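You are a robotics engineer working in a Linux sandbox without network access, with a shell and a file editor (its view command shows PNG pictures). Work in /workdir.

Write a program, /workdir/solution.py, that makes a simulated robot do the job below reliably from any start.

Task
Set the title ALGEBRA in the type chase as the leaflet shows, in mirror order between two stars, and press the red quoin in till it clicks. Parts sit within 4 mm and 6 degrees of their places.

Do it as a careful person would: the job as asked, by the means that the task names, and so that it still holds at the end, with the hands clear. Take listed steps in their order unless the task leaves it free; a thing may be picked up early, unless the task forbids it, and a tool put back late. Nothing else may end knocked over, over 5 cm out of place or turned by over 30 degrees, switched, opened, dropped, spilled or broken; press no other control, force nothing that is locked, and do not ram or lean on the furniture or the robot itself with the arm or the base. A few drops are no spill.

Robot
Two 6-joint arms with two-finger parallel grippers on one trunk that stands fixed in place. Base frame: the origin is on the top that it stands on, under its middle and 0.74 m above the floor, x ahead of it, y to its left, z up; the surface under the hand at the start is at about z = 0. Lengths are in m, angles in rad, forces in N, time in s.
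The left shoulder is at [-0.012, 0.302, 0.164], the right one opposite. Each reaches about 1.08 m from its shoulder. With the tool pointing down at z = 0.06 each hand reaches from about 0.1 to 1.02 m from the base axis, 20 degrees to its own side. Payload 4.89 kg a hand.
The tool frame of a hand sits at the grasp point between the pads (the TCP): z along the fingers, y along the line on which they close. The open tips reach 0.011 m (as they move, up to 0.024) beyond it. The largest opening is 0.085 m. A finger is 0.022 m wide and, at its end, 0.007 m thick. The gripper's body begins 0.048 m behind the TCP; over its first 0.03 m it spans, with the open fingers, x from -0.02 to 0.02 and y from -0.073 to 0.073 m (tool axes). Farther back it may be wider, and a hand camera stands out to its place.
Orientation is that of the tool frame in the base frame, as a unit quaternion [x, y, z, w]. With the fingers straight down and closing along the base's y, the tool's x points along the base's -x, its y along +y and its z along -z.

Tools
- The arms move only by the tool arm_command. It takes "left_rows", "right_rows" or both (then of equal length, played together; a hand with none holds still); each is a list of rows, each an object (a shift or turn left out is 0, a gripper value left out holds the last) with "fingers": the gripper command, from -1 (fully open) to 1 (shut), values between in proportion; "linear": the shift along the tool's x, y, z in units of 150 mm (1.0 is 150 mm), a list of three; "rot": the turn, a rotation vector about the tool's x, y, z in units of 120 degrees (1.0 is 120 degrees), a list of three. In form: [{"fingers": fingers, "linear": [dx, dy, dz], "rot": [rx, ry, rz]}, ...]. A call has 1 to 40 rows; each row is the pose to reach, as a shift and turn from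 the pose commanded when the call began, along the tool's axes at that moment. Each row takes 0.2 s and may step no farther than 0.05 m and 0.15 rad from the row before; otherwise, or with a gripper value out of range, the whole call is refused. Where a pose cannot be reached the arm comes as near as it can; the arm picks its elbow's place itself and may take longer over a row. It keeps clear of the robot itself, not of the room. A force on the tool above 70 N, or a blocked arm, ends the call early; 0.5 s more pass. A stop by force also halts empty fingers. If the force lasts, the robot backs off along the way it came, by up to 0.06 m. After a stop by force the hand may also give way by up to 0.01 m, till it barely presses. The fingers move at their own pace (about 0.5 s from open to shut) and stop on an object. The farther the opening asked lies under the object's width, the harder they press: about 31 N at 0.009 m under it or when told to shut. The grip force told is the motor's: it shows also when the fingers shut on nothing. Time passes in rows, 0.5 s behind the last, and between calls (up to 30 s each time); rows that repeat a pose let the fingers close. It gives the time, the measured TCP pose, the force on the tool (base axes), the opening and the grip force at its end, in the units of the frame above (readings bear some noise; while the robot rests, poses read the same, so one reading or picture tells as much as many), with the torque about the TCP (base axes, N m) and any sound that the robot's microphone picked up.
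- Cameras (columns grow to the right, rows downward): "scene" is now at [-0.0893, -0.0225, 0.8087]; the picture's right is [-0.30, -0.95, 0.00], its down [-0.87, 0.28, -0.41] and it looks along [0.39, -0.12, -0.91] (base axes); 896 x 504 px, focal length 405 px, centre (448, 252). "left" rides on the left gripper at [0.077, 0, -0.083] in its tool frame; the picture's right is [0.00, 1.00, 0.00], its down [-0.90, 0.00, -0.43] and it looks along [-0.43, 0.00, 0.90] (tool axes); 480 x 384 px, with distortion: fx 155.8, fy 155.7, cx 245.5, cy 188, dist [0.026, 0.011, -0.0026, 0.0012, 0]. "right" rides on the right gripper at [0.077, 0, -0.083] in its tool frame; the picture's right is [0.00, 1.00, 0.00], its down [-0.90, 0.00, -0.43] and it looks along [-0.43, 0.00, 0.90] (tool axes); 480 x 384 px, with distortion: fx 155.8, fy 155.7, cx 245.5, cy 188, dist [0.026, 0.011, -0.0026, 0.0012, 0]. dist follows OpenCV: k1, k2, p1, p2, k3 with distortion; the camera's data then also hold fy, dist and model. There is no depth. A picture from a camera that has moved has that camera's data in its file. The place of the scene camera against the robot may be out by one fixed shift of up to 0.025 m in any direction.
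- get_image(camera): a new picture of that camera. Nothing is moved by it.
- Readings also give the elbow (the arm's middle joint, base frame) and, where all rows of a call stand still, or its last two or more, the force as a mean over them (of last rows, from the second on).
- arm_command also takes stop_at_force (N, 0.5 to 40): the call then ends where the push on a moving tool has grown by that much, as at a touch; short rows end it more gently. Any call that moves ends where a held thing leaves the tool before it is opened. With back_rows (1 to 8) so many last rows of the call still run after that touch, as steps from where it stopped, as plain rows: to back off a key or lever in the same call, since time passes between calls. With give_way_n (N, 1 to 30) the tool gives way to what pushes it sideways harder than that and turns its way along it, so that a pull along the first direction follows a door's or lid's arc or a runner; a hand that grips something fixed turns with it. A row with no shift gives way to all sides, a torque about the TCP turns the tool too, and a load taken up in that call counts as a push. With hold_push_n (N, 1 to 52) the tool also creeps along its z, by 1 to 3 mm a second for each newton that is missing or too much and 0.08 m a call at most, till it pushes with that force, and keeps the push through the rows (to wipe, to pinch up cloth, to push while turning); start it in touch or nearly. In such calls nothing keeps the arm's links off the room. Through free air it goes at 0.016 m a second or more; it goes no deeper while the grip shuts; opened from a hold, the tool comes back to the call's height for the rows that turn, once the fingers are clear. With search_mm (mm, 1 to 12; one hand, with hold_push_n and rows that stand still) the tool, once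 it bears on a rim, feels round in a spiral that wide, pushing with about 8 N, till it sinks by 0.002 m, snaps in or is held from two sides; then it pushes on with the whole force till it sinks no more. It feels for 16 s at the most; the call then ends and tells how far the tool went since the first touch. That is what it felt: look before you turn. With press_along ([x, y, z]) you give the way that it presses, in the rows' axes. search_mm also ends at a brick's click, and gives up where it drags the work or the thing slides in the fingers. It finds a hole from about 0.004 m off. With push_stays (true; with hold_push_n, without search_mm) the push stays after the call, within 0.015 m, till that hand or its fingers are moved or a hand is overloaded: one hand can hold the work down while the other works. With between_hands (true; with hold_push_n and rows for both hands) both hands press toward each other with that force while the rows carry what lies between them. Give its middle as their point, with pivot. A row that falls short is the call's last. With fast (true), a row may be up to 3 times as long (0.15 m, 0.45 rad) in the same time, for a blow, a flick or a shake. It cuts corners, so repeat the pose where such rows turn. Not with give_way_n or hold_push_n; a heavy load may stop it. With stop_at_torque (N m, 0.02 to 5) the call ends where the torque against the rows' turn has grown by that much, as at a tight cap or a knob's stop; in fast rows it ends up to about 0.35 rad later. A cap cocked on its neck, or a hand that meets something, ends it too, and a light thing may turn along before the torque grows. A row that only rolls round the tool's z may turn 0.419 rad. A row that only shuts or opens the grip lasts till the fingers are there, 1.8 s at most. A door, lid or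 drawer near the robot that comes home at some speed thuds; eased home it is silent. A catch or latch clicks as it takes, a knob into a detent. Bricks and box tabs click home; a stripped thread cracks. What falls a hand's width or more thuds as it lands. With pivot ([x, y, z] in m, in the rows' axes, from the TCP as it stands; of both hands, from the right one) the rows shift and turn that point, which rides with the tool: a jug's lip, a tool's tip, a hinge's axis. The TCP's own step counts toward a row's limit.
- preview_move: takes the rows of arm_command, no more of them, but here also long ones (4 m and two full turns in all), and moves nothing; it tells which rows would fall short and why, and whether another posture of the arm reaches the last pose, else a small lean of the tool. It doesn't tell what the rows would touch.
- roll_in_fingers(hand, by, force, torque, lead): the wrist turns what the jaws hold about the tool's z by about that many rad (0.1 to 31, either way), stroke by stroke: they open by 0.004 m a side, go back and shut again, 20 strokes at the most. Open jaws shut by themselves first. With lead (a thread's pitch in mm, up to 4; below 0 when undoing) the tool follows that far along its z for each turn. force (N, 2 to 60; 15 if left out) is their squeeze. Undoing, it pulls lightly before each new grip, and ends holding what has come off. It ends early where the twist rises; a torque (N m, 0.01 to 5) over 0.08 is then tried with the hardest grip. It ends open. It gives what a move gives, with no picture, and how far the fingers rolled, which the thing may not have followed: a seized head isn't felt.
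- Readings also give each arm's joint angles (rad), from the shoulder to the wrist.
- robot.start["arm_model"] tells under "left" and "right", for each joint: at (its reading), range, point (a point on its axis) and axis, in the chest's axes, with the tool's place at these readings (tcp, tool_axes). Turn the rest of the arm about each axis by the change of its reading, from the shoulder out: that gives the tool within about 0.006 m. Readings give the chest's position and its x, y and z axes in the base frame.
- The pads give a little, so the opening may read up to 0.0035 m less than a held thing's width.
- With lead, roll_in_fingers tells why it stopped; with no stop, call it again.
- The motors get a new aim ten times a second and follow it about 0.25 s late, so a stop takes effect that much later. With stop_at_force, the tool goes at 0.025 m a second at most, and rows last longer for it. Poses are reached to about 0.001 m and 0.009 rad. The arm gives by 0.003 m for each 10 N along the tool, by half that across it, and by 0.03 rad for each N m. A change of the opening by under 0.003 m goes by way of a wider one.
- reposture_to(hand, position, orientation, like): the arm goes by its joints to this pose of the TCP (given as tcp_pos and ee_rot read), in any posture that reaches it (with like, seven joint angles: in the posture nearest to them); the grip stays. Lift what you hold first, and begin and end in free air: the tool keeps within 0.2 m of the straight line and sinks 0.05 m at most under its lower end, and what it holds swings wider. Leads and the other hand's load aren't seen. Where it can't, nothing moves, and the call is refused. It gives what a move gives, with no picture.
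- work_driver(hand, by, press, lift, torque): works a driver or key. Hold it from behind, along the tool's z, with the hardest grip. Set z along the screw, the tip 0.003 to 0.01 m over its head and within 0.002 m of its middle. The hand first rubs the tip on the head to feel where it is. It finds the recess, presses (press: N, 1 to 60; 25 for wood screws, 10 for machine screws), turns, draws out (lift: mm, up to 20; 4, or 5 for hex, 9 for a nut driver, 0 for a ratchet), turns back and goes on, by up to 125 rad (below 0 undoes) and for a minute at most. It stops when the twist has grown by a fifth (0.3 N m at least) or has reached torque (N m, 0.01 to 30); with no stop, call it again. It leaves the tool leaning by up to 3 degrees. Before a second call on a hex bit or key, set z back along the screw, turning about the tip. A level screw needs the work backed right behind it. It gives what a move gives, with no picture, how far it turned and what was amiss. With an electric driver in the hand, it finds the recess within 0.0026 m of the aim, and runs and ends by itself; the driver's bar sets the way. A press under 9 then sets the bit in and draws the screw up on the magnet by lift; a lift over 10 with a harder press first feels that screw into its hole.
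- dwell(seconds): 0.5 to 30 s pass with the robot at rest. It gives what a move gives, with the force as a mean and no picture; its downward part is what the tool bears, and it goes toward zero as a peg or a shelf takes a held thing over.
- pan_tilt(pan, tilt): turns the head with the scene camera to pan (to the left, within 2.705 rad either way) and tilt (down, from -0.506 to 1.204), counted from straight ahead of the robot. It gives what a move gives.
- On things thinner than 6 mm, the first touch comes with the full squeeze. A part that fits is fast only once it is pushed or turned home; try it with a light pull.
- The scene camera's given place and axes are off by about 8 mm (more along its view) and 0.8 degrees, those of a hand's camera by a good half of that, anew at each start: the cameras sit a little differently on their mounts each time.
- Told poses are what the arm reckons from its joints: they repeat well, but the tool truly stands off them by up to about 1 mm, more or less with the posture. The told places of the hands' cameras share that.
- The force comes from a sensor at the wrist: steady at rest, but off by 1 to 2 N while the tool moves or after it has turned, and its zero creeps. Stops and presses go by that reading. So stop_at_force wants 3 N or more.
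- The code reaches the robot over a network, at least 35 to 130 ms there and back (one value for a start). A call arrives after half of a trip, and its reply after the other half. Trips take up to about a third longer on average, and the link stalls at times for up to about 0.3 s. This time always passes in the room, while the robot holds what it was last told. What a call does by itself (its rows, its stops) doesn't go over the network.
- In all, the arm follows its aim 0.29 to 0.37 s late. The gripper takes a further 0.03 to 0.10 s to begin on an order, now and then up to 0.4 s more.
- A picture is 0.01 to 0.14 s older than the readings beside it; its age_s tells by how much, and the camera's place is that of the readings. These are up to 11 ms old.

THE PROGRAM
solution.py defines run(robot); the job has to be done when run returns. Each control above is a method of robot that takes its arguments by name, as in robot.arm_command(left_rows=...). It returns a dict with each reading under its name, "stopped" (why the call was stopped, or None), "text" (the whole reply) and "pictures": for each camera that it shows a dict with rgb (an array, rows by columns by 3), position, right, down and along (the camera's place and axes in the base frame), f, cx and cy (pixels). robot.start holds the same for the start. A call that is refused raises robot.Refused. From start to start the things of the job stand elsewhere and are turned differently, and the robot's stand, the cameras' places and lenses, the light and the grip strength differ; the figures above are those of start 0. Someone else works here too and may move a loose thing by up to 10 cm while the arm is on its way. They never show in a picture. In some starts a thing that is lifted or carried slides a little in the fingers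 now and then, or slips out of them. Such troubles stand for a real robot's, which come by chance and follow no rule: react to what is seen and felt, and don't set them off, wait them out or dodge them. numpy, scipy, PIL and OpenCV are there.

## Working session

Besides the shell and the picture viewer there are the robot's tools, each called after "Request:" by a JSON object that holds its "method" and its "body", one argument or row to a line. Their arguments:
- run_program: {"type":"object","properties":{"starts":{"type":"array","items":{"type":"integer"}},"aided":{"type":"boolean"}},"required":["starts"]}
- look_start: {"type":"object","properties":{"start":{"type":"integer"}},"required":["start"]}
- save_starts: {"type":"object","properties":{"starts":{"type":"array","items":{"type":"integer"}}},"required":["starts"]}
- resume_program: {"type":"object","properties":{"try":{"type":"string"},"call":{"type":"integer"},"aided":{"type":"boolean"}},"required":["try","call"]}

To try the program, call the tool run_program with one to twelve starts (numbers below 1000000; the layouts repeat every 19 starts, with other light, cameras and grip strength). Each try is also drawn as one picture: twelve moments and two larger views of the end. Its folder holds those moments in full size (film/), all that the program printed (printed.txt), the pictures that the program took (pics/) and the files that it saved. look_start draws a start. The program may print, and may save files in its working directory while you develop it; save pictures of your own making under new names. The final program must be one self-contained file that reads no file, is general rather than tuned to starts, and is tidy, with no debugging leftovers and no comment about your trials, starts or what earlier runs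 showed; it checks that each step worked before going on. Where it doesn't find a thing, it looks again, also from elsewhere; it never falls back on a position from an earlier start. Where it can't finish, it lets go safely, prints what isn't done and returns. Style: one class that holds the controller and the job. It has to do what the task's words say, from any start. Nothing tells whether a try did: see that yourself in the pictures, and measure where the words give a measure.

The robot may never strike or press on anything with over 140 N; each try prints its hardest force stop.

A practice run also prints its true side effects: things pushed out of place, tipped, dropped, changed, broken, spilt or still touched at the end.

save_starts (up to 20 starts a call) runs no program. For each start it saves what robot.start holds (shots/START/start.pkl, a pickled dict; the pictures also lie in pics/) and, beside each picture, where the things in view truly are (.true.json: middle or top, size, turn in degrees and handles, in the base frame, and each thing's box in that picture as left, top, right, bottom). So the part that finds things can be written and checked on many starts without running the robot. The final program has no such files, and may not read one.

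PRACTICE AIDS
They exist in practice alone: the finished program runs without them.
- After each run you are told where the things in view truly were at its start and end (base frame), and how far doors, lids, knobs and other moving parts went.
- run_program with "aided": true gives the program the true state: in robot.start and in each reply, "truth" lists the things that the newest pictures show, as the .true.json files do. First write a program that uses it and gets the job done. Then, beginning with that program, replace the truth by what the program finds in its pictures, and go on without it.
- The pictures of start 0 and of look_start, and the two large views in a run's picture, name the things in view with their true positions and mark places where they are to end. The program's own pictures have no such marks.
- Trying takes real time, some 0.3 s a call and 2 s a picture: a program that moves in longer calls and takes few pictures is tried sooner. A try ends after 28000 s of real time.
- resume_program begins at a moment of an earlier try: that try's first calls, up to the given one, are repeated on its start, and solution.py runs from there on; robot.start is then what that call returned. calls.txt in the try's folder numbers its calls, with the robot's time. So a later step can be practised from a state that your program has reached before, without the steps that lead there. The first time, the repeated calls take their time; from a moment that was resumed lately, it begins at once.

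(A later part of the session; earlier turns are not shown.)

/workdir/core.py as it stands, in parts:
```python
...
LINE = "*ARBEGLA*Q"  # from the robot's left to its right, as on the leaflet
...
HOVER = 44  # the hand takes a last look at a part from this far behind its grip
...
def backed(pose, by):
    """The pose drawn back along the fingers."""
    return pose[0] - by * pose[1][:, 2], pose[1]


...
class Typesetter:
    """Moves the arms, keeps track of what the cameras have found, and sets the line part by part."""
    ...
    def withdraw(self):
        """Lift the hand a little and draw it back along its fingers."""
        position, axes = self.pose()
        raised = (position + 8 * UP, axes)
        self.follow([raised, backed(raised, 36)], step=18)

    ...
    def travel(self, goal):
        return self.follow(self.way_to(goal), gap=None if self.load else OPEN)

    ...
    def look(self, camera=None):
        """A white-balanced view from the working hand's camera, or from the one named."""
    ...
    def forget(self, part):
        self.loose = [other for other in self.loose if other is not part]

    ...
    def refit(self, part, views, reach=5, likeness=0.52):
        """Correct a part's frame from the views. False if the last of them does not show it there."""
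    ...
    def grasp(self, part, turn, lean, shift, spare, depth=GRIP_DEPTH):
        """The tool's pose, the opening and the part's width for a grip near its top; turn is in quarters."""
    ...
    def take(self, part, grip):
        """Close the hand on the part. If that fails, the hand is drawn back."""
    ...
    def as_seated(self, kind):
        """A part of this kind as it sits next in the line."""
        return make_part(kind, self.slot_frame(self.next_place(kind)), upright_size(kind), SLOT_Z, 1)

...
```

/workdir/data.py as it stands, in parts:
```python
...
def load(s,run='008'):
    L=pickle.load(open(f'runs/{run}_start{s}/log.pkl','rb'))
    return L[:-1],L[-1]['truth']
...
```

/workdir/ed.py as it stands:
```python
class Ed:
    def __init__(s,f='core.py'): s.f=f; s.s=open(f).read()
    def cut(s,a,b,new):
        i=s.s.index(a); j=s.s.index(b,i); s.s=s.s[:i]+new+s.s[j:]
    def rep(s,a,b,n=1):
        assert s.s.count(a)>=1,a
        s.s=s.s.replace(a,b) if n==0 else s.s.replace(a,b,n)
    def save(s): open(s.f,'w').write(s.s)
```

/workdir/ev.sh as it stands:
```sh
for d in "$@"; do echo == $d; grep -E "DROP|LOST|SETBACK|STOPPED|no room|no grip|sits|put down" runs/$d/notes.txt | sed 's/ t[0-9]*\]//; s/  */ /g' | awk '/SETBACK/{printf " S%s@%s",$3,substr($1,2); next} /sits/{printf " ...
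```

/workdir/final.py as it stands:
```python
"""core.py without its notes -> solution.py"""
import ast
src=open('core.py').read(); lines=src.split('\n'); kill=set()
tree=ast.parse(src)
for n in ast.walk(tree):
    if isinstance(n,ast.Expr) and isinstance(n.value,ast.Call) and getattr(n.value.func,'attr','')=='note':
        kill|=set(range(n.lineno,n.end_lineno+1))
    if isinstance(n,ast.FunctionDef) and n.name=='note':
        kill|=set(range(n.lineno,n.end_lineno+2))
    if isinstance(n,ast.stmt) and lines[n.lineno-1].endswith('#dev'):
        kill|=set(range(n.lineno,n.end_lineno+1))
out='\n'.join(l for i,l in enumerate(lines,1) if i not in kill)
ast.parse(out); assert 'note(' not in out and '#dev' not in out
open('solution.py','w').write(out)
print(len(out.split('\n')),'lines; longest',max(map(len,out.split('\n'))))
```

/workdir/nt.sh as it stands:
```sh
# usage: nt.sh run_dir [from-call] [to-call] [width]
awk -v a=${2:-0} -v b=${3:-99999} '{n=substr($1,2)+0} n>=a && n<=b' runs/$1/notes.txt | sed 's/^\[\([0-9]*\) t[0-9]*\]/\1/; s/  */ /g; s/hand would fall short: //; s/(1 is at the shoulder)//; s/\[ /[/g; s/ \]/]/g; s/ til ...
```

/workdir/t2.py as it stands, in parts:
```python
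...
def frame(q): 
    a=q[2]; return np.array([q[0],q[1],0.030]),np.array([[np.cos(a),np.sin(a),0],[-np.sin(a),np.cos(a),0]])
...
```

```bash
cd /workdir; sh ev.sh 025_start10 025_start8 | cut -c1-260; n=$(grep "DROP Q" runs/025_start10/notes.txt | head -1 | sed 's/\[\([0-9]*\) .*/\1/'); sh nt.sh 025_start10 $n 9999 190 | grep -E "PICK|SETB|gripped|no grip|no room|LOST|Q true|refit Q|put " | head -50; echo; sh nt.sh 025_start8 1490 9999 190 | grep -v -E "track|sits|refit [A-P*R]"
```

```text
== 025_start10
 *+ A+ R+
249 DROP B far [476.17 96.29 77.01] [-123.67 188.78] | S1@250 put put B+
376 DROP E spare [ 337.94 -199.01 73. ] [170.83 50.92] | S1@377 put S2@470 S3@554 S4@651 S5@813 S6@936 put put put put E+ put
1241 DROP G row [296.02 9.57 78.05] [-37.16 7.95] | S1@1242 put put G+ L+
1388 DROP A chase [312.05 48.35 75.93] [-76.53 25.24] | S1@1389 A+ put *+ *- *+ A+ R+ B+ E+ G+ L+ A+ *+
1515 DROP Q chase [262.36 21.83 82.58] [-49.52 -25.24] | S1@1516 STOP@1565 S2@1565 STOP@1595 S3@1595 STOP@1625 S4@1625 STOP@1767 S5@1767 STOP@1797 S6@1797 STOP@1827 S7@1827 STOP@1857 S8@1857 STOP@2051 S9@2051 STOP@2085 S10@2085 STOP@2120 S11@2120 STOP@2155 S12
== 025_start8
 *+ put
190 LOST A [478.3 -83.2 91.9] 0.00 | S1@190 A+ put
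280 DROP R spare [ 387.69 -246.19 75.65] [169.07 52.19] | S1@281
335 LOST R [ 395.6 -290.2 92.3] 0.00 | S2@335 put put
420 LOST R [ 368.5 -298.5 96.7] 0.00 | S3@420 put put R+
533 DROP B chase [324.42 -14.91 76.85] [-61.69 -12.74] | S1@534 put B+ E+ G+
657 DROP L far [ 528.44 -174.62 76.18] [ 99.67 191.93] | S1@658 put L+
732 LOST A [458.4 -84.7 92.2] 0.00 | S1@732 A+
794 DROP * row [333.46 -70.05 71.86] [-6.7 -3.75] | S1@795 put
867 LOST * [259.1 -74.3 91.7] 0.00 | S2@867
912 LOST * [258.7 -73.8 92.9] 0.00 | S3@912 put put
1011 LOST * [260.4 -74.1 92.4] 0.00 | S4@1011 put *+ *+ A+ R+ B+ E+ G+ L+ A+ *+
1199 DROP Q far [ 523.93 -326.89 82.18] [249.83 187.22] | S1@1200 put put
1275 LOST Q [ 461.1 -249.6 100.3] 0.00 | S2@1275 nogrip@1312 S3@1313 put
1354 LOST Q [ 452.9 -303.8 88.7] 0.00 | S4@1354 put *- *+ A+ R+ B+ E+ G+ L+ A+ *+
1516 SETBACK 1
1556 boxes 0.33 [23 13 21]@13 1.09 [34 13 21]@12 | Q true Q off [0.2 1. 0.4] yaw -90 tilt 90
1563 PICK right Q [197.82 19.02 3.24] (0.0, 0.95, 2.5, 7.0)
1565 SETBACK 2
1594 PICK left Q [197.82 19.02 3.24] (0.0, 0.95, 2.5, 7.0)
1595 SETBACK 3
1623 PICK right Q [197.82 19.02 3.24] (0.0, 0.95, 2.5, 7.0)
1625 SETBACK 4
1666 boxes 0.34 [23 13 21]@12 1.06 [34 13 21]@12 | Q true Q off [0.5 1. 0.4] yaw -90 tilt 90
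1765 PICK left Q [197.46 19.03 3.25] (0.0, 0.95, 2.5, 7.0)
1767 SETBACK 5
1795 PICK right Q [197.46 19.03 3.25] (0.0, 0.95, 2.5, 7.0)
1797 SETBACK 6
1826 PICK left Q [197.46 19.03 3.25] (0.0, 0.95, 2.5, 7.0)
1827 SETBACK 7
1855 PICK right Q [197.46 19.03 3.25] (0.0, 0.95, 2.5, 7.0)
1857 SETBACK 8
1898 boxes 0.36 [21 13 23]@12 1.14 [34 13 21]@12 | Q true Q off [-0.1 0.4 0.4] yaw 87 tilt 90
2049 PICK right Q [198.09 19.57 3.3] (0.0, 0.95, 2.5, 7.0)
2051 SETBACK 9
2083 PICK right Q [198.09 19.57 3.3] (0.0, 0.95, 2.5, 7.0)
2085 SETBACK 10
2118 PICK right Q [198.09 19.57 3.3] (0.0, 0.95, 2.5, 7.0)
2120 SETBACK 11
2153 PICK right Q [198.09 19.57 3.3] (0.0, 0.95, 2.5, 7.0)
2155 SETBACK 12
2209 boxes 0.36 [23 13 21]@12 1.15 [34 13 21]@12 | Q true Q off [-1.4 0.9 0.4] yaw -89 tilt 90
2340 PICK left Q [199.37 19.08 3.24] (2.0, -0.6, 2.5, 7.0)
2342 SETBACK 13
2370 PICK right Q [199.37 19.08 3.24] (0.0, 0.95, 2.5, 7.0)
2372 SETBACK 14
2401 PICK left Q [199.37 19.08 3.24] (0.0, 0.95, 2.5, 7.0)
2402 SETBACK 15

1497 face [447.27 -257.22] L 0.38 [434.9 -251.73 35.] 341.57
1497 boxes 0.32 [23 21 16]@12 1.03 [13 21 34]@12 | Q true Q off [-0.1 0.3 -0.] yaw 0
1504 PICK right Q [447.12 -257.3 5.11] (0.0, 0.0, 0.0, 7.0)
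1506 refit Q [1.09 0.97 1.05] [-0.5 -0.26 -0.55] | true Q off [0.4 0.6 -0.] yaw 1
1509 gripped 21.10 21.10 [0.38 0.67 0.46]
1512 refit Q [1.04] [-0.71 -0.33 0.25] | true Q off [0. 0.2 0.3] yaw 0
1514 enter 0 0 [0.71 0.08] 19.93 [1.8, -1.0, -8.9] [-0.12, 0.03, -0.05]
1523 face [380.87 -246.86] P 0.92 [381.01 -244.08 39.] 262.36 | P true P off [-0. 0.1 0.5] yaw 1
1531 face [312.25 94.02] F 0.88 [312.33 94.07 39.] 269.61 | F true F off [0.7 -1.1 0.5] yaw 0
```

```bash
cd /workdir && grep STOPPED runs/025_start10/notes.txt | cut -c1-200 | head -5; python3 - <<'EOF'
import pickle,glob,re,numpy as np
log=pickle.load(open('runs/025_start10/rec.pkl','rb'))
for n in (1563,1564,1565,1594,1595):
    t=log[n][2]['text']; i=max(t.find('out of reach'),t.find('short')); print(n,log[n][0],len(next(iter(log[n][1].values()))),repr(t[max(0,i-30):i+330]) if i>0 else t[:200])
for d in sorted(glob.glob('runs/02[345]_*')+glob.glob('runs/020*')):
    log=pickle.load(open(d+'/rec.pkl','rb'))
    for n,l in enumerate(log):
        if 'snap' in l[2].get('text',''):
            h='left' if 'left_rows' in l[1] else 'right'; t=l[2]['text']; i=t.find('snap')
            Q=[x for k in log[n:] for x in k[2].get('truth') or [] if x['name']=='quoin']
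            print(d[5:],n,l[1].get('stop_at_force'),l[2][h+'_tcp_pos'][2],l[2][h+'_ft_force'],repr(t[max(0,i-30):i+12]),Q and (Q[-1]['foot_top_z'],Q[-1]['tilt']))
EOF
grep -h -E "press|enter" runs/025_start4/notes.txt | tail -3;  grep -h -E "press|enter" runs/025_start16/notes.txt | tail -3
```

```text
[1565 t2199] STOPPED bow: [0.0631, -0.367, 0.586] right hand out of reach, approached as far as the arm can: row 3 (row 3: the arm would meet the robot's body; short by 0.
[1595 t2236] STOPPED elbow: [0.0631, 0.384, 0.588] left hand out of reach, approached as far as the arm can: row 25 (row 25: the arm would meet the robot's body; short by 
[1625 t2273] STOPPED bow: [0.069, -0.351, 0.5831] right hand out of reach, approached as far as the arm can: row 3 (row 3: the arm would meet the robot's body; short by 0.
[1767 t2454] STOPPED elbow: [0.055, 0.413, 0.5889] left hand out of reach, approached as far as the arm can: row 1 (row 1: the arm would meet the robot's body; short by 0.
[1797 t2492] STOPPED bow: [0.07, -0.3479, 0.5831] right hand out of reach, approached as far as the arm can: row 3 (row 3: the arm would meet the robot's body; short by 0.
1563 preview_move 10 every row is in reach
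1564 arm_command 27 t: 2197.5
left_tcp_pos: [0.4498, 0.4509, 0.3509]
left_ee_rot: [-0.002, 1.0, 0.002, 0.002]
left_ft_force: [-2.0, 0.1, -6.7]
left_wrist_torque: [-0.11, -0.22, -0.02]
left_finger_gap: 0.0352
left_finger_
1565 arm_command 9 " would meet the robot's body; short by 0.022 m and 0.07 rad)\nright joints allow a turn about the tool's z of: [4.712, -1.222]\nchest position: [0.0002, -0.0, 0.164]\nchest axes: [[1.0, 0.0, 0.0], [0.0, 1.0, 0.0], [0.0, 0.0, 1.0]]\nhead pan, tilt: [0.002, 1.148]"
1594 preview_move 8 every row is in reach
1595 arm_command 25 " would meet the robot's body; short by 0.011 m and 0.052 rad)\nright_tcp_pos: [0.4492, -0.4507, 0.3499]\nright_ee_rot: [0.0, 1.0, 0.001, 0.002]\nright_ft_force: [-0.4, -0.3, -0.4]\nright_wrist_torque: [0.05, -0.06, 0.0]\nright_finger_gap: 0.0352\nright_finger_force: 0.0\nright_joint angles: [-0.431, -0.3, 0.0, 1.815, 1.518, 1.567, -0.431]\nright_elbow: [-0.0509, -0."
020_start13 1021 4 0.0674 [1.0, -1.0, -2.6] 'an, tilt: [0.0, 1.152]\nheard: snap\nstopped' ([0.02, 0.054], 0)
020_start2 869 15 0.0677 [-2.3, -3.3, 13.2] 'pan, tilt: [0.0, 1.15]\nheard: snap' ([0.02, 0.054], 0)
020_start6 1181 40 0.0611 [-4.0, -0.9, 22.2] ', tilt: [0.002, 1.152]\nheard: snap' ([0.02, 0.054], 0)
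023_start12 2745 15 0.0674 [-1.6, -4.1, -0.2] ', tilt: [0.002, 1.152]\nheard: snap\nstopped' ([0.02, 0.054], 0)
023_start14 1062 4 0.0677 [1.1, -3.9, -1.3] 'n, tilt: [0.002, 1.15]\nheard: snap\nstopped' ([0.02, 0.054], 0)
024_start1 1560 4 0.0675 [0.1, -5.0, 1.3] 'an, tilt: [0.0, 1.152]\nheard: snap\nstopped' ([0.02, 0.054], 0)
024_start12 930 4 0.0677 [1.2, 0.0, -2.0] 'an, tilt: [0.0, 1.148]\nheard: snap\nstopped' ([0.02, 0.054], 0)
024_start18 1288 4 0.0673 [-1.2, -2.8, -0.4] 'an, tilt: [0.0, 1.148]\nheard: snap\nstopped' ([0.02, 0.054], 0)
025_start16 921 4 0.0678 [0.2, 0.3, -1.9] ' tilt: [-0.002, 1.152]\nheard: snap\nstopped' ([0.02, 0.054], 0)
025_start4 1077 4 0.0673 [0.0, -0.3, -2.7] ' tilt: [-0.002, 1.148]\nheard: snap\nstopped' ([0.02, 0.054], 0)
025_start8 1514 4 0.0679 [1.8, -1.0, -8.9] 'pan, tilt: [0.0, 1.15]\nheard: snap\nstopped' ([0.021, 0.055], 0)
[981 t1498] enter 0 0 [-0.17  0.58] 29.05 [-0.7, -0.2, -0.4] [0.05, -0.19, -0.02]
[984 t1502] enter 0 0.60 [0.53 0.58] 19.95 [0.3, -0.2, 1.2] [0.02, -0.02, 0.01]
[1077 t1646] enter 0 0 [-0.08 -0.63] 20.14 [0.0, -0.3, -2.7] [0.09, -0.04, -0.01]
[669 t925] enter 0 0 [0.17 0.14] 20.21 [0.3, 0.3, 0.3] [-0.03, 0.04, 0.01]
[804 t1126] enter 0 0 [0.25 0.45] 19.98 [-0.2, 0.0, 0.7] [-0.03, -0.05, 0.0]
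[921 t1315] enter 0 0 [ 0.01 -0.49] 20.02 [0.2, 0.3, -1.9] [0.03, 0.03, -0.03]
```

```bash
cd /workdir && cat > e60.py <<'EOF'
from ed import Ed
e=Ed()
e.cut('''        if not self.travel(backed(self.grasp(part, *grip)[0], HOVER)):''','''    def take(self, part, grip):''','''        if self.travel(backed(self.grasp(part, *grip)[0], HOVER)):
            self.forget(part)
            self.last_held = part.frame[:2].copy()
            if self.refit(part, part.views + [self.look()]) and self.take(part, grip):
                self.withdraw()
                return self.load is not None
        self.blanks.append(part.frame[:2].copy())
        return False

''')
e.save()
EOF
python3 e60.py && cat > hook.py <<'EOF'


_survey=Typesetter.survey
def survey(self,views,afresh=False):
    if not self.seated:
        for k in LINE[:9]: self.seated.append(self.as_seated(k))
    return _survey(self,views,afresh)
Typesetter.survey=survey
EOF
cat core.py dev.py hook.py > solution.py && python3 -c "import solution" && sed -n 1514,1518p runs/025_start10/calls.txt
```

```text
1514 2138.6 s arm_command
1515 2143.2 s arm_command
1516 2144.4 s arm_command
1517 2144.5 s preview_move
1518 2148.7 s arm_command
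```

Request:
{"method": "resume_program", "body": {
  "try": "025_start10",
  "call": 1517,
  "aided": true
}}

```text
start 10: the program ran to its end; ended at 2596 s after 302 calls; force stops 0; side effects: none; picture: runs/026_start10/film.png
truly, at the start (base frame, m): star ornament middle [0.2, -0.231, 0.024], turned 106.0 degrees; brass a letter middle [0.218, 0.03, 0.024], turned -179.0 degrees; brass r letter middle [0.41, 0.048, 0.024], turned 27.0 degrees; brass b letter middle [0.281, 0.299, 0.024], turned 96.0 degrees; brass e letter middle [0.38, -0.15, 0.024], turned 4.0 degrees; brass g letter middle [0.296, 0.351, 0.012], turned 176.0 degrees; brass l letter middle [0.422, 0.241, 0.024], turned -154.0 degrees; brass a letter middle [0.358, 0.335, 0.009], turned -6.0 degrees; star ornament middle [0.388, -0.067, 0.024], turned -57.0 degrees; quoin middle [0.32, -0.271, 0.033], turned -173.0 degrees; leaflet middle [0.576, -0.012, 0.133], turned -89.0 degrees; brass p letter middle [0.331, -0.197, 0.028], turned -92.0 degrees; brass f letter middle [0.263, 0.143, 0.028], turned -90.0 degrees; cream work board middle [0.307, -0.027, 0.011], turned -90.0 degrees; type chase middle [0.287, -0.027, 0.021], turned -90.0 degrees
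truly, at the end (base frame, m): star ornament middle [0.287, -0.085, 0.032], turned -90.0 degrees; brass a letter middle [0.287, 0.032, 0.032], turned -90.0 degrees; brass r letter middle [0.287, 0.014, 0.032], turned -90.0 degrees; brass b letter middle [0.287, -0.003, 0.032], turned -90.0 degrees; brass e letter middle [0.287, -0.019, 0.032], turned -90.0 degrees; brass g letter middle [0.287, -0.036, 0.032], turned -90.0 degrees; brass l letter middle [0.287, -0.053, 0.032], turned -90.0 degrees; brass a letter middle [0.287, -0.069, 0.032], turned -90.0 degrees; star ornament middle [0.287, 0.047, 0.032], turned -90.0 degrees; quoin middle [0.287, -0.1, 0.037], turned 90.0 degrees; yellow duster middle [0.464, -0.693, 0.024], its own corners [[0.371, -0.665, 0.007], [0.405, -0.715, 0.006], [0.515, -0.771, 0.006], [0.47, -0.592, 0.016]], 25% lying open; brass p letter middle [0.331, -0.197, 0.028], turned -92.0 degrees; rag tray middle [0.337, -0.682, 0.007], turned -90.0 degrees; blue paste cloth middle [0.232, -0.67, 0.027], its own corners [[0.294, -0.67, 0.015], [0.252, -0.746, 0.006], [0.301, -0.704, 0.006], [0.192, -0.579, 0.001]], 20% lying open
The line is set and the quoin has clicked.
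calls 302 pics 75 t 2596 cpu 40
```

```bash
cd /workdir; sh nt.sh 026_start10 0 9999 150 | grep -E "PICK|SETB|STOP|gripped|no grip|LOST|put down"; python3 final.py && awk 'length>110{print FILENAME": "FNR": "length}' solution.py; python3 -c "import solution"; sed -n '/def in_slot/,$p' solution.py
```

```text
96 PICK right Q [197.58 18.91 3.25] (0.0, 0.95, 2.5, 7.0)
98 STOPPED ow: [0.063, -0.3669, 0.5859] right hand out of reach, approached as far as the arm can: row 3 (row 3: the arm would meet the robot's body; 
98 SETBACK 1
125 PICK left Q [197.58 18.91 3.25] (1.0, 0.0, 0.0, 7.0, 10.5)
130 gripped 33.90 34.00 [0.5 -0.02 -0.13]
132 put down [196.38 -8.88 12.]
143 PICK left Q [195.06 -7.88 4.] (2.0, -0.6, 2.5, 7.0)
148 gripped 14.40 13.90 [-0.48 -0.65 -0.23]
150 put down [186.56 -48.93 12.]
164 PICK left Q [185.5 -49.59 0.78] (0.0, 0.0, 0.0, 7.0)
169 gripped 21.10 21.10 [0.57 0.73 -0.21]
193 SETBACK 2
194 put down [206.82 -108.84 12.]
235 PICK right Q [207.7 -110.02 1.98] (0.0, 0.0, 0.0, 7.0)
240 gripped 21.10 21.10 [0.14 0.24 -0.37]
244 SETBACK 3
245 put down [366.82 -108.14 12.]
285 PICK right Q [368.37 -109.3 6.64] (0.0, 0.0, 0.0, 7.0)
290 gripped 21.10 21.10 [0.17 0.53 0.19]
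1463 lines; longest 110
    def in_slot(self, u, v, foot):
        """The tool's pose that holds the load over or in the slot, its foot at that height."""
        return self.carrying(to_world(self.chase, (u, v), foot + self.load.part.size[2] / 2),
                             yawed(self.chase[2]))

    def foot(self):
        return self.load_middle()[2] - self.load.part.size[2] / 2

    def sits_in_hand(self, view):
        """Whether the load still is about where it was gripped."""
        x, y, _ = self.pose()[1] @ self.load.axes[:, 0]
        part, middle = self.load.part, self.load_middle()[:2]
        part.frame, part.base = np.r_[middle, np.arctan2(y, x)], self.foot()
        return self.refit(part, [view], (6, 2)) and distance(part, middle) < 3.5

    def line_end(self):
        return SLOT[0] + sum(part.size[0] for part in self.seated)

    def next_place(self, kind):
        """The u of the next part's middle when the line is packed to the left."""
        return (self.line_end() + SLOT[1]) / 2 if kind == QUOIN else self.line_end() + WIDTH[kind] / 2

    def slot_frame(self, u):
        return np.r_[to_world(self.chase, (u, 0), 0)[:2], self.chase[2]]

    def as_seated(self, kind):
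        """A part of this kind as it sits next in the line."""
        return make_part(kind, self.slot_frame(self.next_place(kind)), upright_size(kind), SLOT_Z, 1)

    def enter_slot(self, u):
        """Lower the load into the slot, feeling for it where it lands on a rim or on its neighbour."""
        across, along = iter((0.6, -0.6, 1.2, -1.2, 1.8, -1.8)), iter((1.5, 3))
        v, shift, height = 0, 0, LINE_Z + 5
        while v is not None and shift is not None:
            self.follow([self.in_slot(u + shift, v, height)])
            if self.load:
                self.lower(self.in_slot(u + shift, v, SLOT_Z - 2), 4)
            if not self.load:
                break
            if self.foot() < CHASE_Z - 1.5:
                return True
            if self.foot() < LINE_Z - 3:
                v = next(across, None)
            else:
                shift = next(along, None)
            height = self.foot() + 3
            self.rise(3)
            if not self.load:
                break
        return False

    def insert(self):
        """Set the load next in the line. True once a sort is seen to sit there or the quoin has clicked."""
        kind = self.load.part.kind
        u = self.next_place(kind)
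        entry = u if kind == QUOIN else u + 2
        if not self.travel(self.in_slot(entry, 0, LINE_Z + 8)) or not self.load:
            return False
        view = self.look()
        if not self.sits_in_hand(view) or not self.track_chase(view):
            return False
        if self.enter_slot(entry):
            if kind == QUOIN:
                self.press_home()
            else:
                v = to_frame(self.chase, self.load_middle())[1]
                self.follow([self.in_slot(u - 0.3, v, self.foot() + 0.7)], step=1, stop_at_force=4)
        elif self.load:
            return False
        self.release()
        if not self.unset() or (kind != QUOIN and self.confirm(kind, self.look())):
            return True
        self.inspect(self.as_seated(kind).frame[:2])
        return False

    def press_home(self):
        for force in (15, 25, 40):
            if self.load and self.unset():
                position, axes = self.pose()
                self.lower((position - 14 * UP, axes), force)

    def confirm(self, kind, view):
        """Count a sort of this kind as set if the view, or a closer one, shows it next in the line."""
        for side in (0, 1, -1):
            if side:
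                view = self.look_at(top_of(self.as_seated(kind)), [self.chase[2] + side * np.pi / 2])
            if view and self.track_chase(view):
                meant, seen = self.as_seated(kind), self.as_seated(kind)
                fits = self.refit(seen, [view], likeness=0.74)
                if fits and distance(seen, meant.frame[:2]) < 2.8:
                    self.seated.append(meant)
                    return True
        return False

    def proofread(self):
        """Check the line from the left. Sorts after one that has left its place count as loose again."""
        view, sorts, self.seated = self.look_at_line(), self.seated, []
        if all(self.confirm(sort.kind, view) for sort in sorts):
            return True
        self.loose += reversed(sorts[len(self.seated) + 1:])
        return False

    def set_part(self, part):
        """Take an upright part to its place in the line."""
        if part.kind == QUOIN and not self.proofread():
            return False
        if part.kind == STAR and not part.faced and not self.find_nick(part):
            return self.move_aside(part)
        # The fingers keep clear of the neighbour on the left; the camera looks along the chase.
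        shift = 0 if part.kind == QUOIN else (FINGER_WIDTH - part.size[0]) / 2 + 1
        turns = (2, 0) if self.next_place(part.kind) < 0 else (0, 2)
        grip = self.choose_grip(part, [(turn, 0, shift, spare) for spare in (7, 4) for turn in turns])
        if grip is None:
            return self.move_aside(part)
        if part.kind == QUOIN:  # it fits either way round
            part.frame[2] += grip[0] * np.pi / 2
            grip = (0, *grip[1:])
        return self.pick(part, grip) and abs(self.gap() - BODY) < 1.2 and self.insert()

    def put_back(self, part):
        """Take an upright spare sort to where it stood at first."""
        home = self.homes[part.kind]
        grip = self.choose_grip(part, [(turn % 4, 0, 0, 7) for turn in np.arange(4) + self.setbacks])
        if grip is None:
            return self.move_aside(part)
        return self.pick(part, grip) and self.put_down(
            [(middle_of(home), self.carrying(middle_of(home), yawed(home.frame[2])))])

    def strays(self):
        """The kinds of the spare sorts that are not known to stand as they did at first."""
        return [kind for kind, home in self.homes.items() if not any(
            part.kind == kind and part.upright and distance(part, home.frame[:2]) < 30
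            and abs(wrap(part.frame[2] - home.frame[2])) < 0.35 for part in self.loose)]

    def advance(self, kind):
        """Take the next step towards having a part of this kind in its place. False if it went wrong."""
        for part in self.loose:
            if self.is_askew(part) and self.setbacks % 4 < 3:
                return self.fish_out(part)
            if inside(to_frame(self.chase, part.frame), SLOT, 24):
                return self.move_aside(part)
        parts = [part for part in self.loose if part.kind == kind or not part.upright]
        if not parts:
            return False
        part = min(parts, key=lambda part: (not part.upright, part.kind != kind, part.faced))
        if sum(distance(part, xy) < 8 for xy in self.blanks) % 2:
            return self.move_aside(part)  # the usual grip has failed here
        if not part.upright:
            return self.stand_up(part)
        return self.put_back(part) if kind in SPARES else self.set_part(part)

    def recover(self):
        """Put down what is held and look at everything anew."""
        self.setbacks += 1
        if self.load:
            self.put_down(self.resting_poses())
        if self.load:
            self.let_go()
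        views = self.overview()
        if views:
            self.refind_chase(views)
            if self.leaflet is None:
                self.find_leaflet(views)
            self.survey(views, afresh=self.setbacks % 4 == 0)

    def let_go(self):
        """Lower the load onto whatever lies below, and open the hand."""
        position, axes = self.pose()
        self.lower((position - self.load_middle()[2] * UP, axes), 4)
        self.release()

    def work_off(self, remaining):
        """Work till remaining gives no more kinds, or the attempts are used up."""
        count = np.inf
        for _ in range(150):
            if len(remaining()) < count:
                self.setbacks, self.blanks = 0, []
            count = len(remaining())
            if count == 0 or self.setbacks >= 15:
                return
            if not self.advance(remaining()[0]):
                self.recover()

    def ready_camera(self, hand):
        for attempt in range(3):
            if (self.chase is not None and attempt == 0) or self.find_chase():
                self.use(hand)
                if self.calibrate():
                    return True
        return False

    def prepare(self):
        """Park both hands, calibrate their cameras, and find the chase, the board and the parts."""
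        for hand in SIDE:
            self.hand = hand
            self.rise(max(0, 350 - self.pose()[0][2]))
            self.park()
        if not all(self.ready_camera(hand) for hand in SIDE):
            return False
        while self.setbacks < 3:
            views = self.overview()
            if views and self.find_board(views):
                self.find_leaflet(views)
                self.survey(views)
                return True
            self.setbacks += 1
        return False

    def tidy_up(self):
        """Look whether a falling part has hit a spare sort, and if so put that back."""
        if self.drops:
            self.loose = [part for part in self.loose if part.kind not in self.homes]
            for home in self.homes.values():
                self.inspect(home.frame[:2])
        self.work_off(self.strays)

    def unset(self):
        return LINE[len(self.seated):]

    def report(self):
        if self.unset():
            print("Not done: still to be set:", " ".join(self.unset()))
        else:
            print("The line is set and the quoin has clicked.")
        if self.strays():
            print("Not done: spare sorts that may be out of place:", " ".join(self.strays()))
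        if self.drops:
            print("Times that a part slipped out of the fingers:", self.drops)

    def set_line(self):
        if self.prepare():
            self.work_off(self.unset)
        if not self.unset():
            self.tidy_up()

    def stand_clear(self):
        if self.load:
            self.let_go()
        self.park()

    def run(self):
        for step in (self.set_line, self.stand_clear):
            try:
                step()
            except self.robot.Refused as refusal:
                print("A move was refused:", refusal)
        self.report()


def run(robot):
    Typesetter(robot).run()
```

```bash
cd /workdir && sh nt.sh 026_start10 160 302 170 | grep -v -E "sits|refit [A-P*R] |trace|face|boxes" | awk '!/track/ || /^(172|243|244|293) /' | head -50
```

```text
164 PICK left Q [185.5 -49.59 0.78] (0.0, 0.0, 0.0, 7.0)
166 refit Q [1.11 1.05 1.07] [0.03 -0.04 0.39] | true Q off [0.5 0.6 -0.] yaw -0
169 gripped 21.10 21.10 [0.57 0.73 -0.21]
172 refit Q [0.94] [0.93 0.39 5.82] | true Q off [-0.9 -0.8 0.5] yaw -6
172 track left [0.25 -0.15 -0.12] [-0.11 0.39 0.] 72 97
174 enter 0 0 [-0.59 0.54] 28.71 [0.2, 1.2, 0.2] [0.1, -0.03, -0.01]
177 enter 0 0.60 [-0.67 0.45] 28.51 [-0.3, 1.2, 1.3] [0.04, -0.01, -0.01]
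180 enter 0 -0.60 [-0.4 -0.75] 28.81 [-0.3, 1.6, 0.0] [-0.01, -0.07, 0.01]
183 enter 0 1.20 [0.17 1.51] 29.41 [0.0, 0.9, 0.7] [-0.01, 0.03, -0.01]
186 enter 0 -1.20 [-0.28 -0.65] 29.11 [-0.2, 1.0, 1.2] [0.01, -0.08, -0.01]
189 enter 0 1.80 [-0.02 1.17] 29.30 [-0.4, 0.3, 0.7] [0.04, 0.01, 0.0]
192 enter 0 -1.80 [-0.32 -1.24] 29.31 [0.2, 0.4, 0.6] [-0.02, -0.06, 0.01]
193 SETBACK 2
194 put down [206.82 -108.84 12.]
196 put at [0.05 -0.27 -0.09]
230 refind 0.83 [1.5 0. 0.]
235 PICK right Q [207.7 -110.02 1.98] (0.0, 0.0, 0.0, 7.0)
237 refit Q [1.09 1.12 0.85] [0.26 0.07 0.31] | true Q off [-1. -0.1 -0.1] yaw -2
240 gripped 21.10 21.10 [0.14 0.24 -0.37]
244 refit Q [0.91] [2.5 8.79 10.47] | true Q off [-0.1 -0.8 -0.3] yaw -1
244 SETBACK 3
245 put down [366.82 -108.14 12.]
247 put at [0.28 -0.14 0.37]
280 refind 0.84 [1.5 1.5 0.]
285 PICK right Q [368.37 -109.3 6.64] (0.0, 0.0, 0.0, 7.0)
287 refit Q [1.01 1.1 0.97] [0.16 0.07 -0.21] | true Q off [-0.5 1.2 -0.] yaw 2
290 gripped 21.10 21.10 [0.17 0.53 0.19]
293 refit Q [0.95] [0.96 -0.03 -0.1] | true Q off [-1.1 0.5 0.5] yaw 0
293 track right [1.07 0.68 -0.05] [0.04 -0.14 0.] 111 116
295 enter 0 0 [-0.27 -0.1] 28.71 [-0.7, 0.7, -0.4] [-0.11, -0.09, 0.0]
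298 enter 0 0.60 [-0.12 0.02] 28.41 [-3.4, 0.1, -0.3] [0.03, 0.0, 0.04]
299 press 15 [287.5 -100.4 67.4]
```

```bash
cd /workdir && python3 final.py && wc -l solution.py && python3 -c "import solution" && md5sum solution.py && ls
```

```text
1463 lines; longest 110
1462 solution.py
b265d7cb89e7008eab0558b1ee6a711e  solution.py
avg.pkl
box.pkl
cal.pkl
core.py
core_v1.py
core_v2.py
core_v3.py
core_v4.py
core_v5.py
data.py
dev.py
ds.py
e1.py
e2.py
e3.py
e4.py
e5.py
e50.py
e51.py
e53.py
e54.py
e56.py
e58.py
e59.py
e60.py
ed.py
ev.sh
fake.py
feat.pkl
final.py
final_a.py
geo.py
gl.pkl
hook.py
lib_ex.py
lp.py
mk.sh
mkds.py
mont.py
nt.sh
o1
o2
o3
o4
p1.py
p2.py
p3.py
p4.py
p5.py
per.py
pics
pv.py
r.pkl
rj.py
rp.py
runs
shots
solution.py
start0
stress.py
stress2.py
t1.py
t10.py
t11.py
t12.py
t13.py
t14.py
t15.py
t16.py
t17.py
t18.py
t19.py
t2.py
t20.py
t21.py
t22.py
t23.py
t3.py
t30.py
t31.py
t32.py
t33.py
t34.py
t35.py
t36.py
t37.py
t38.py
t4.py
t40.py
t41.py
t42.py
t43.py
t44.py
t45.py
t46.py
t47.py
t48.py
t5.py
t52.py
t55.py
t57.py
t6.py
t7.py
t8.py
t9.py
v
```

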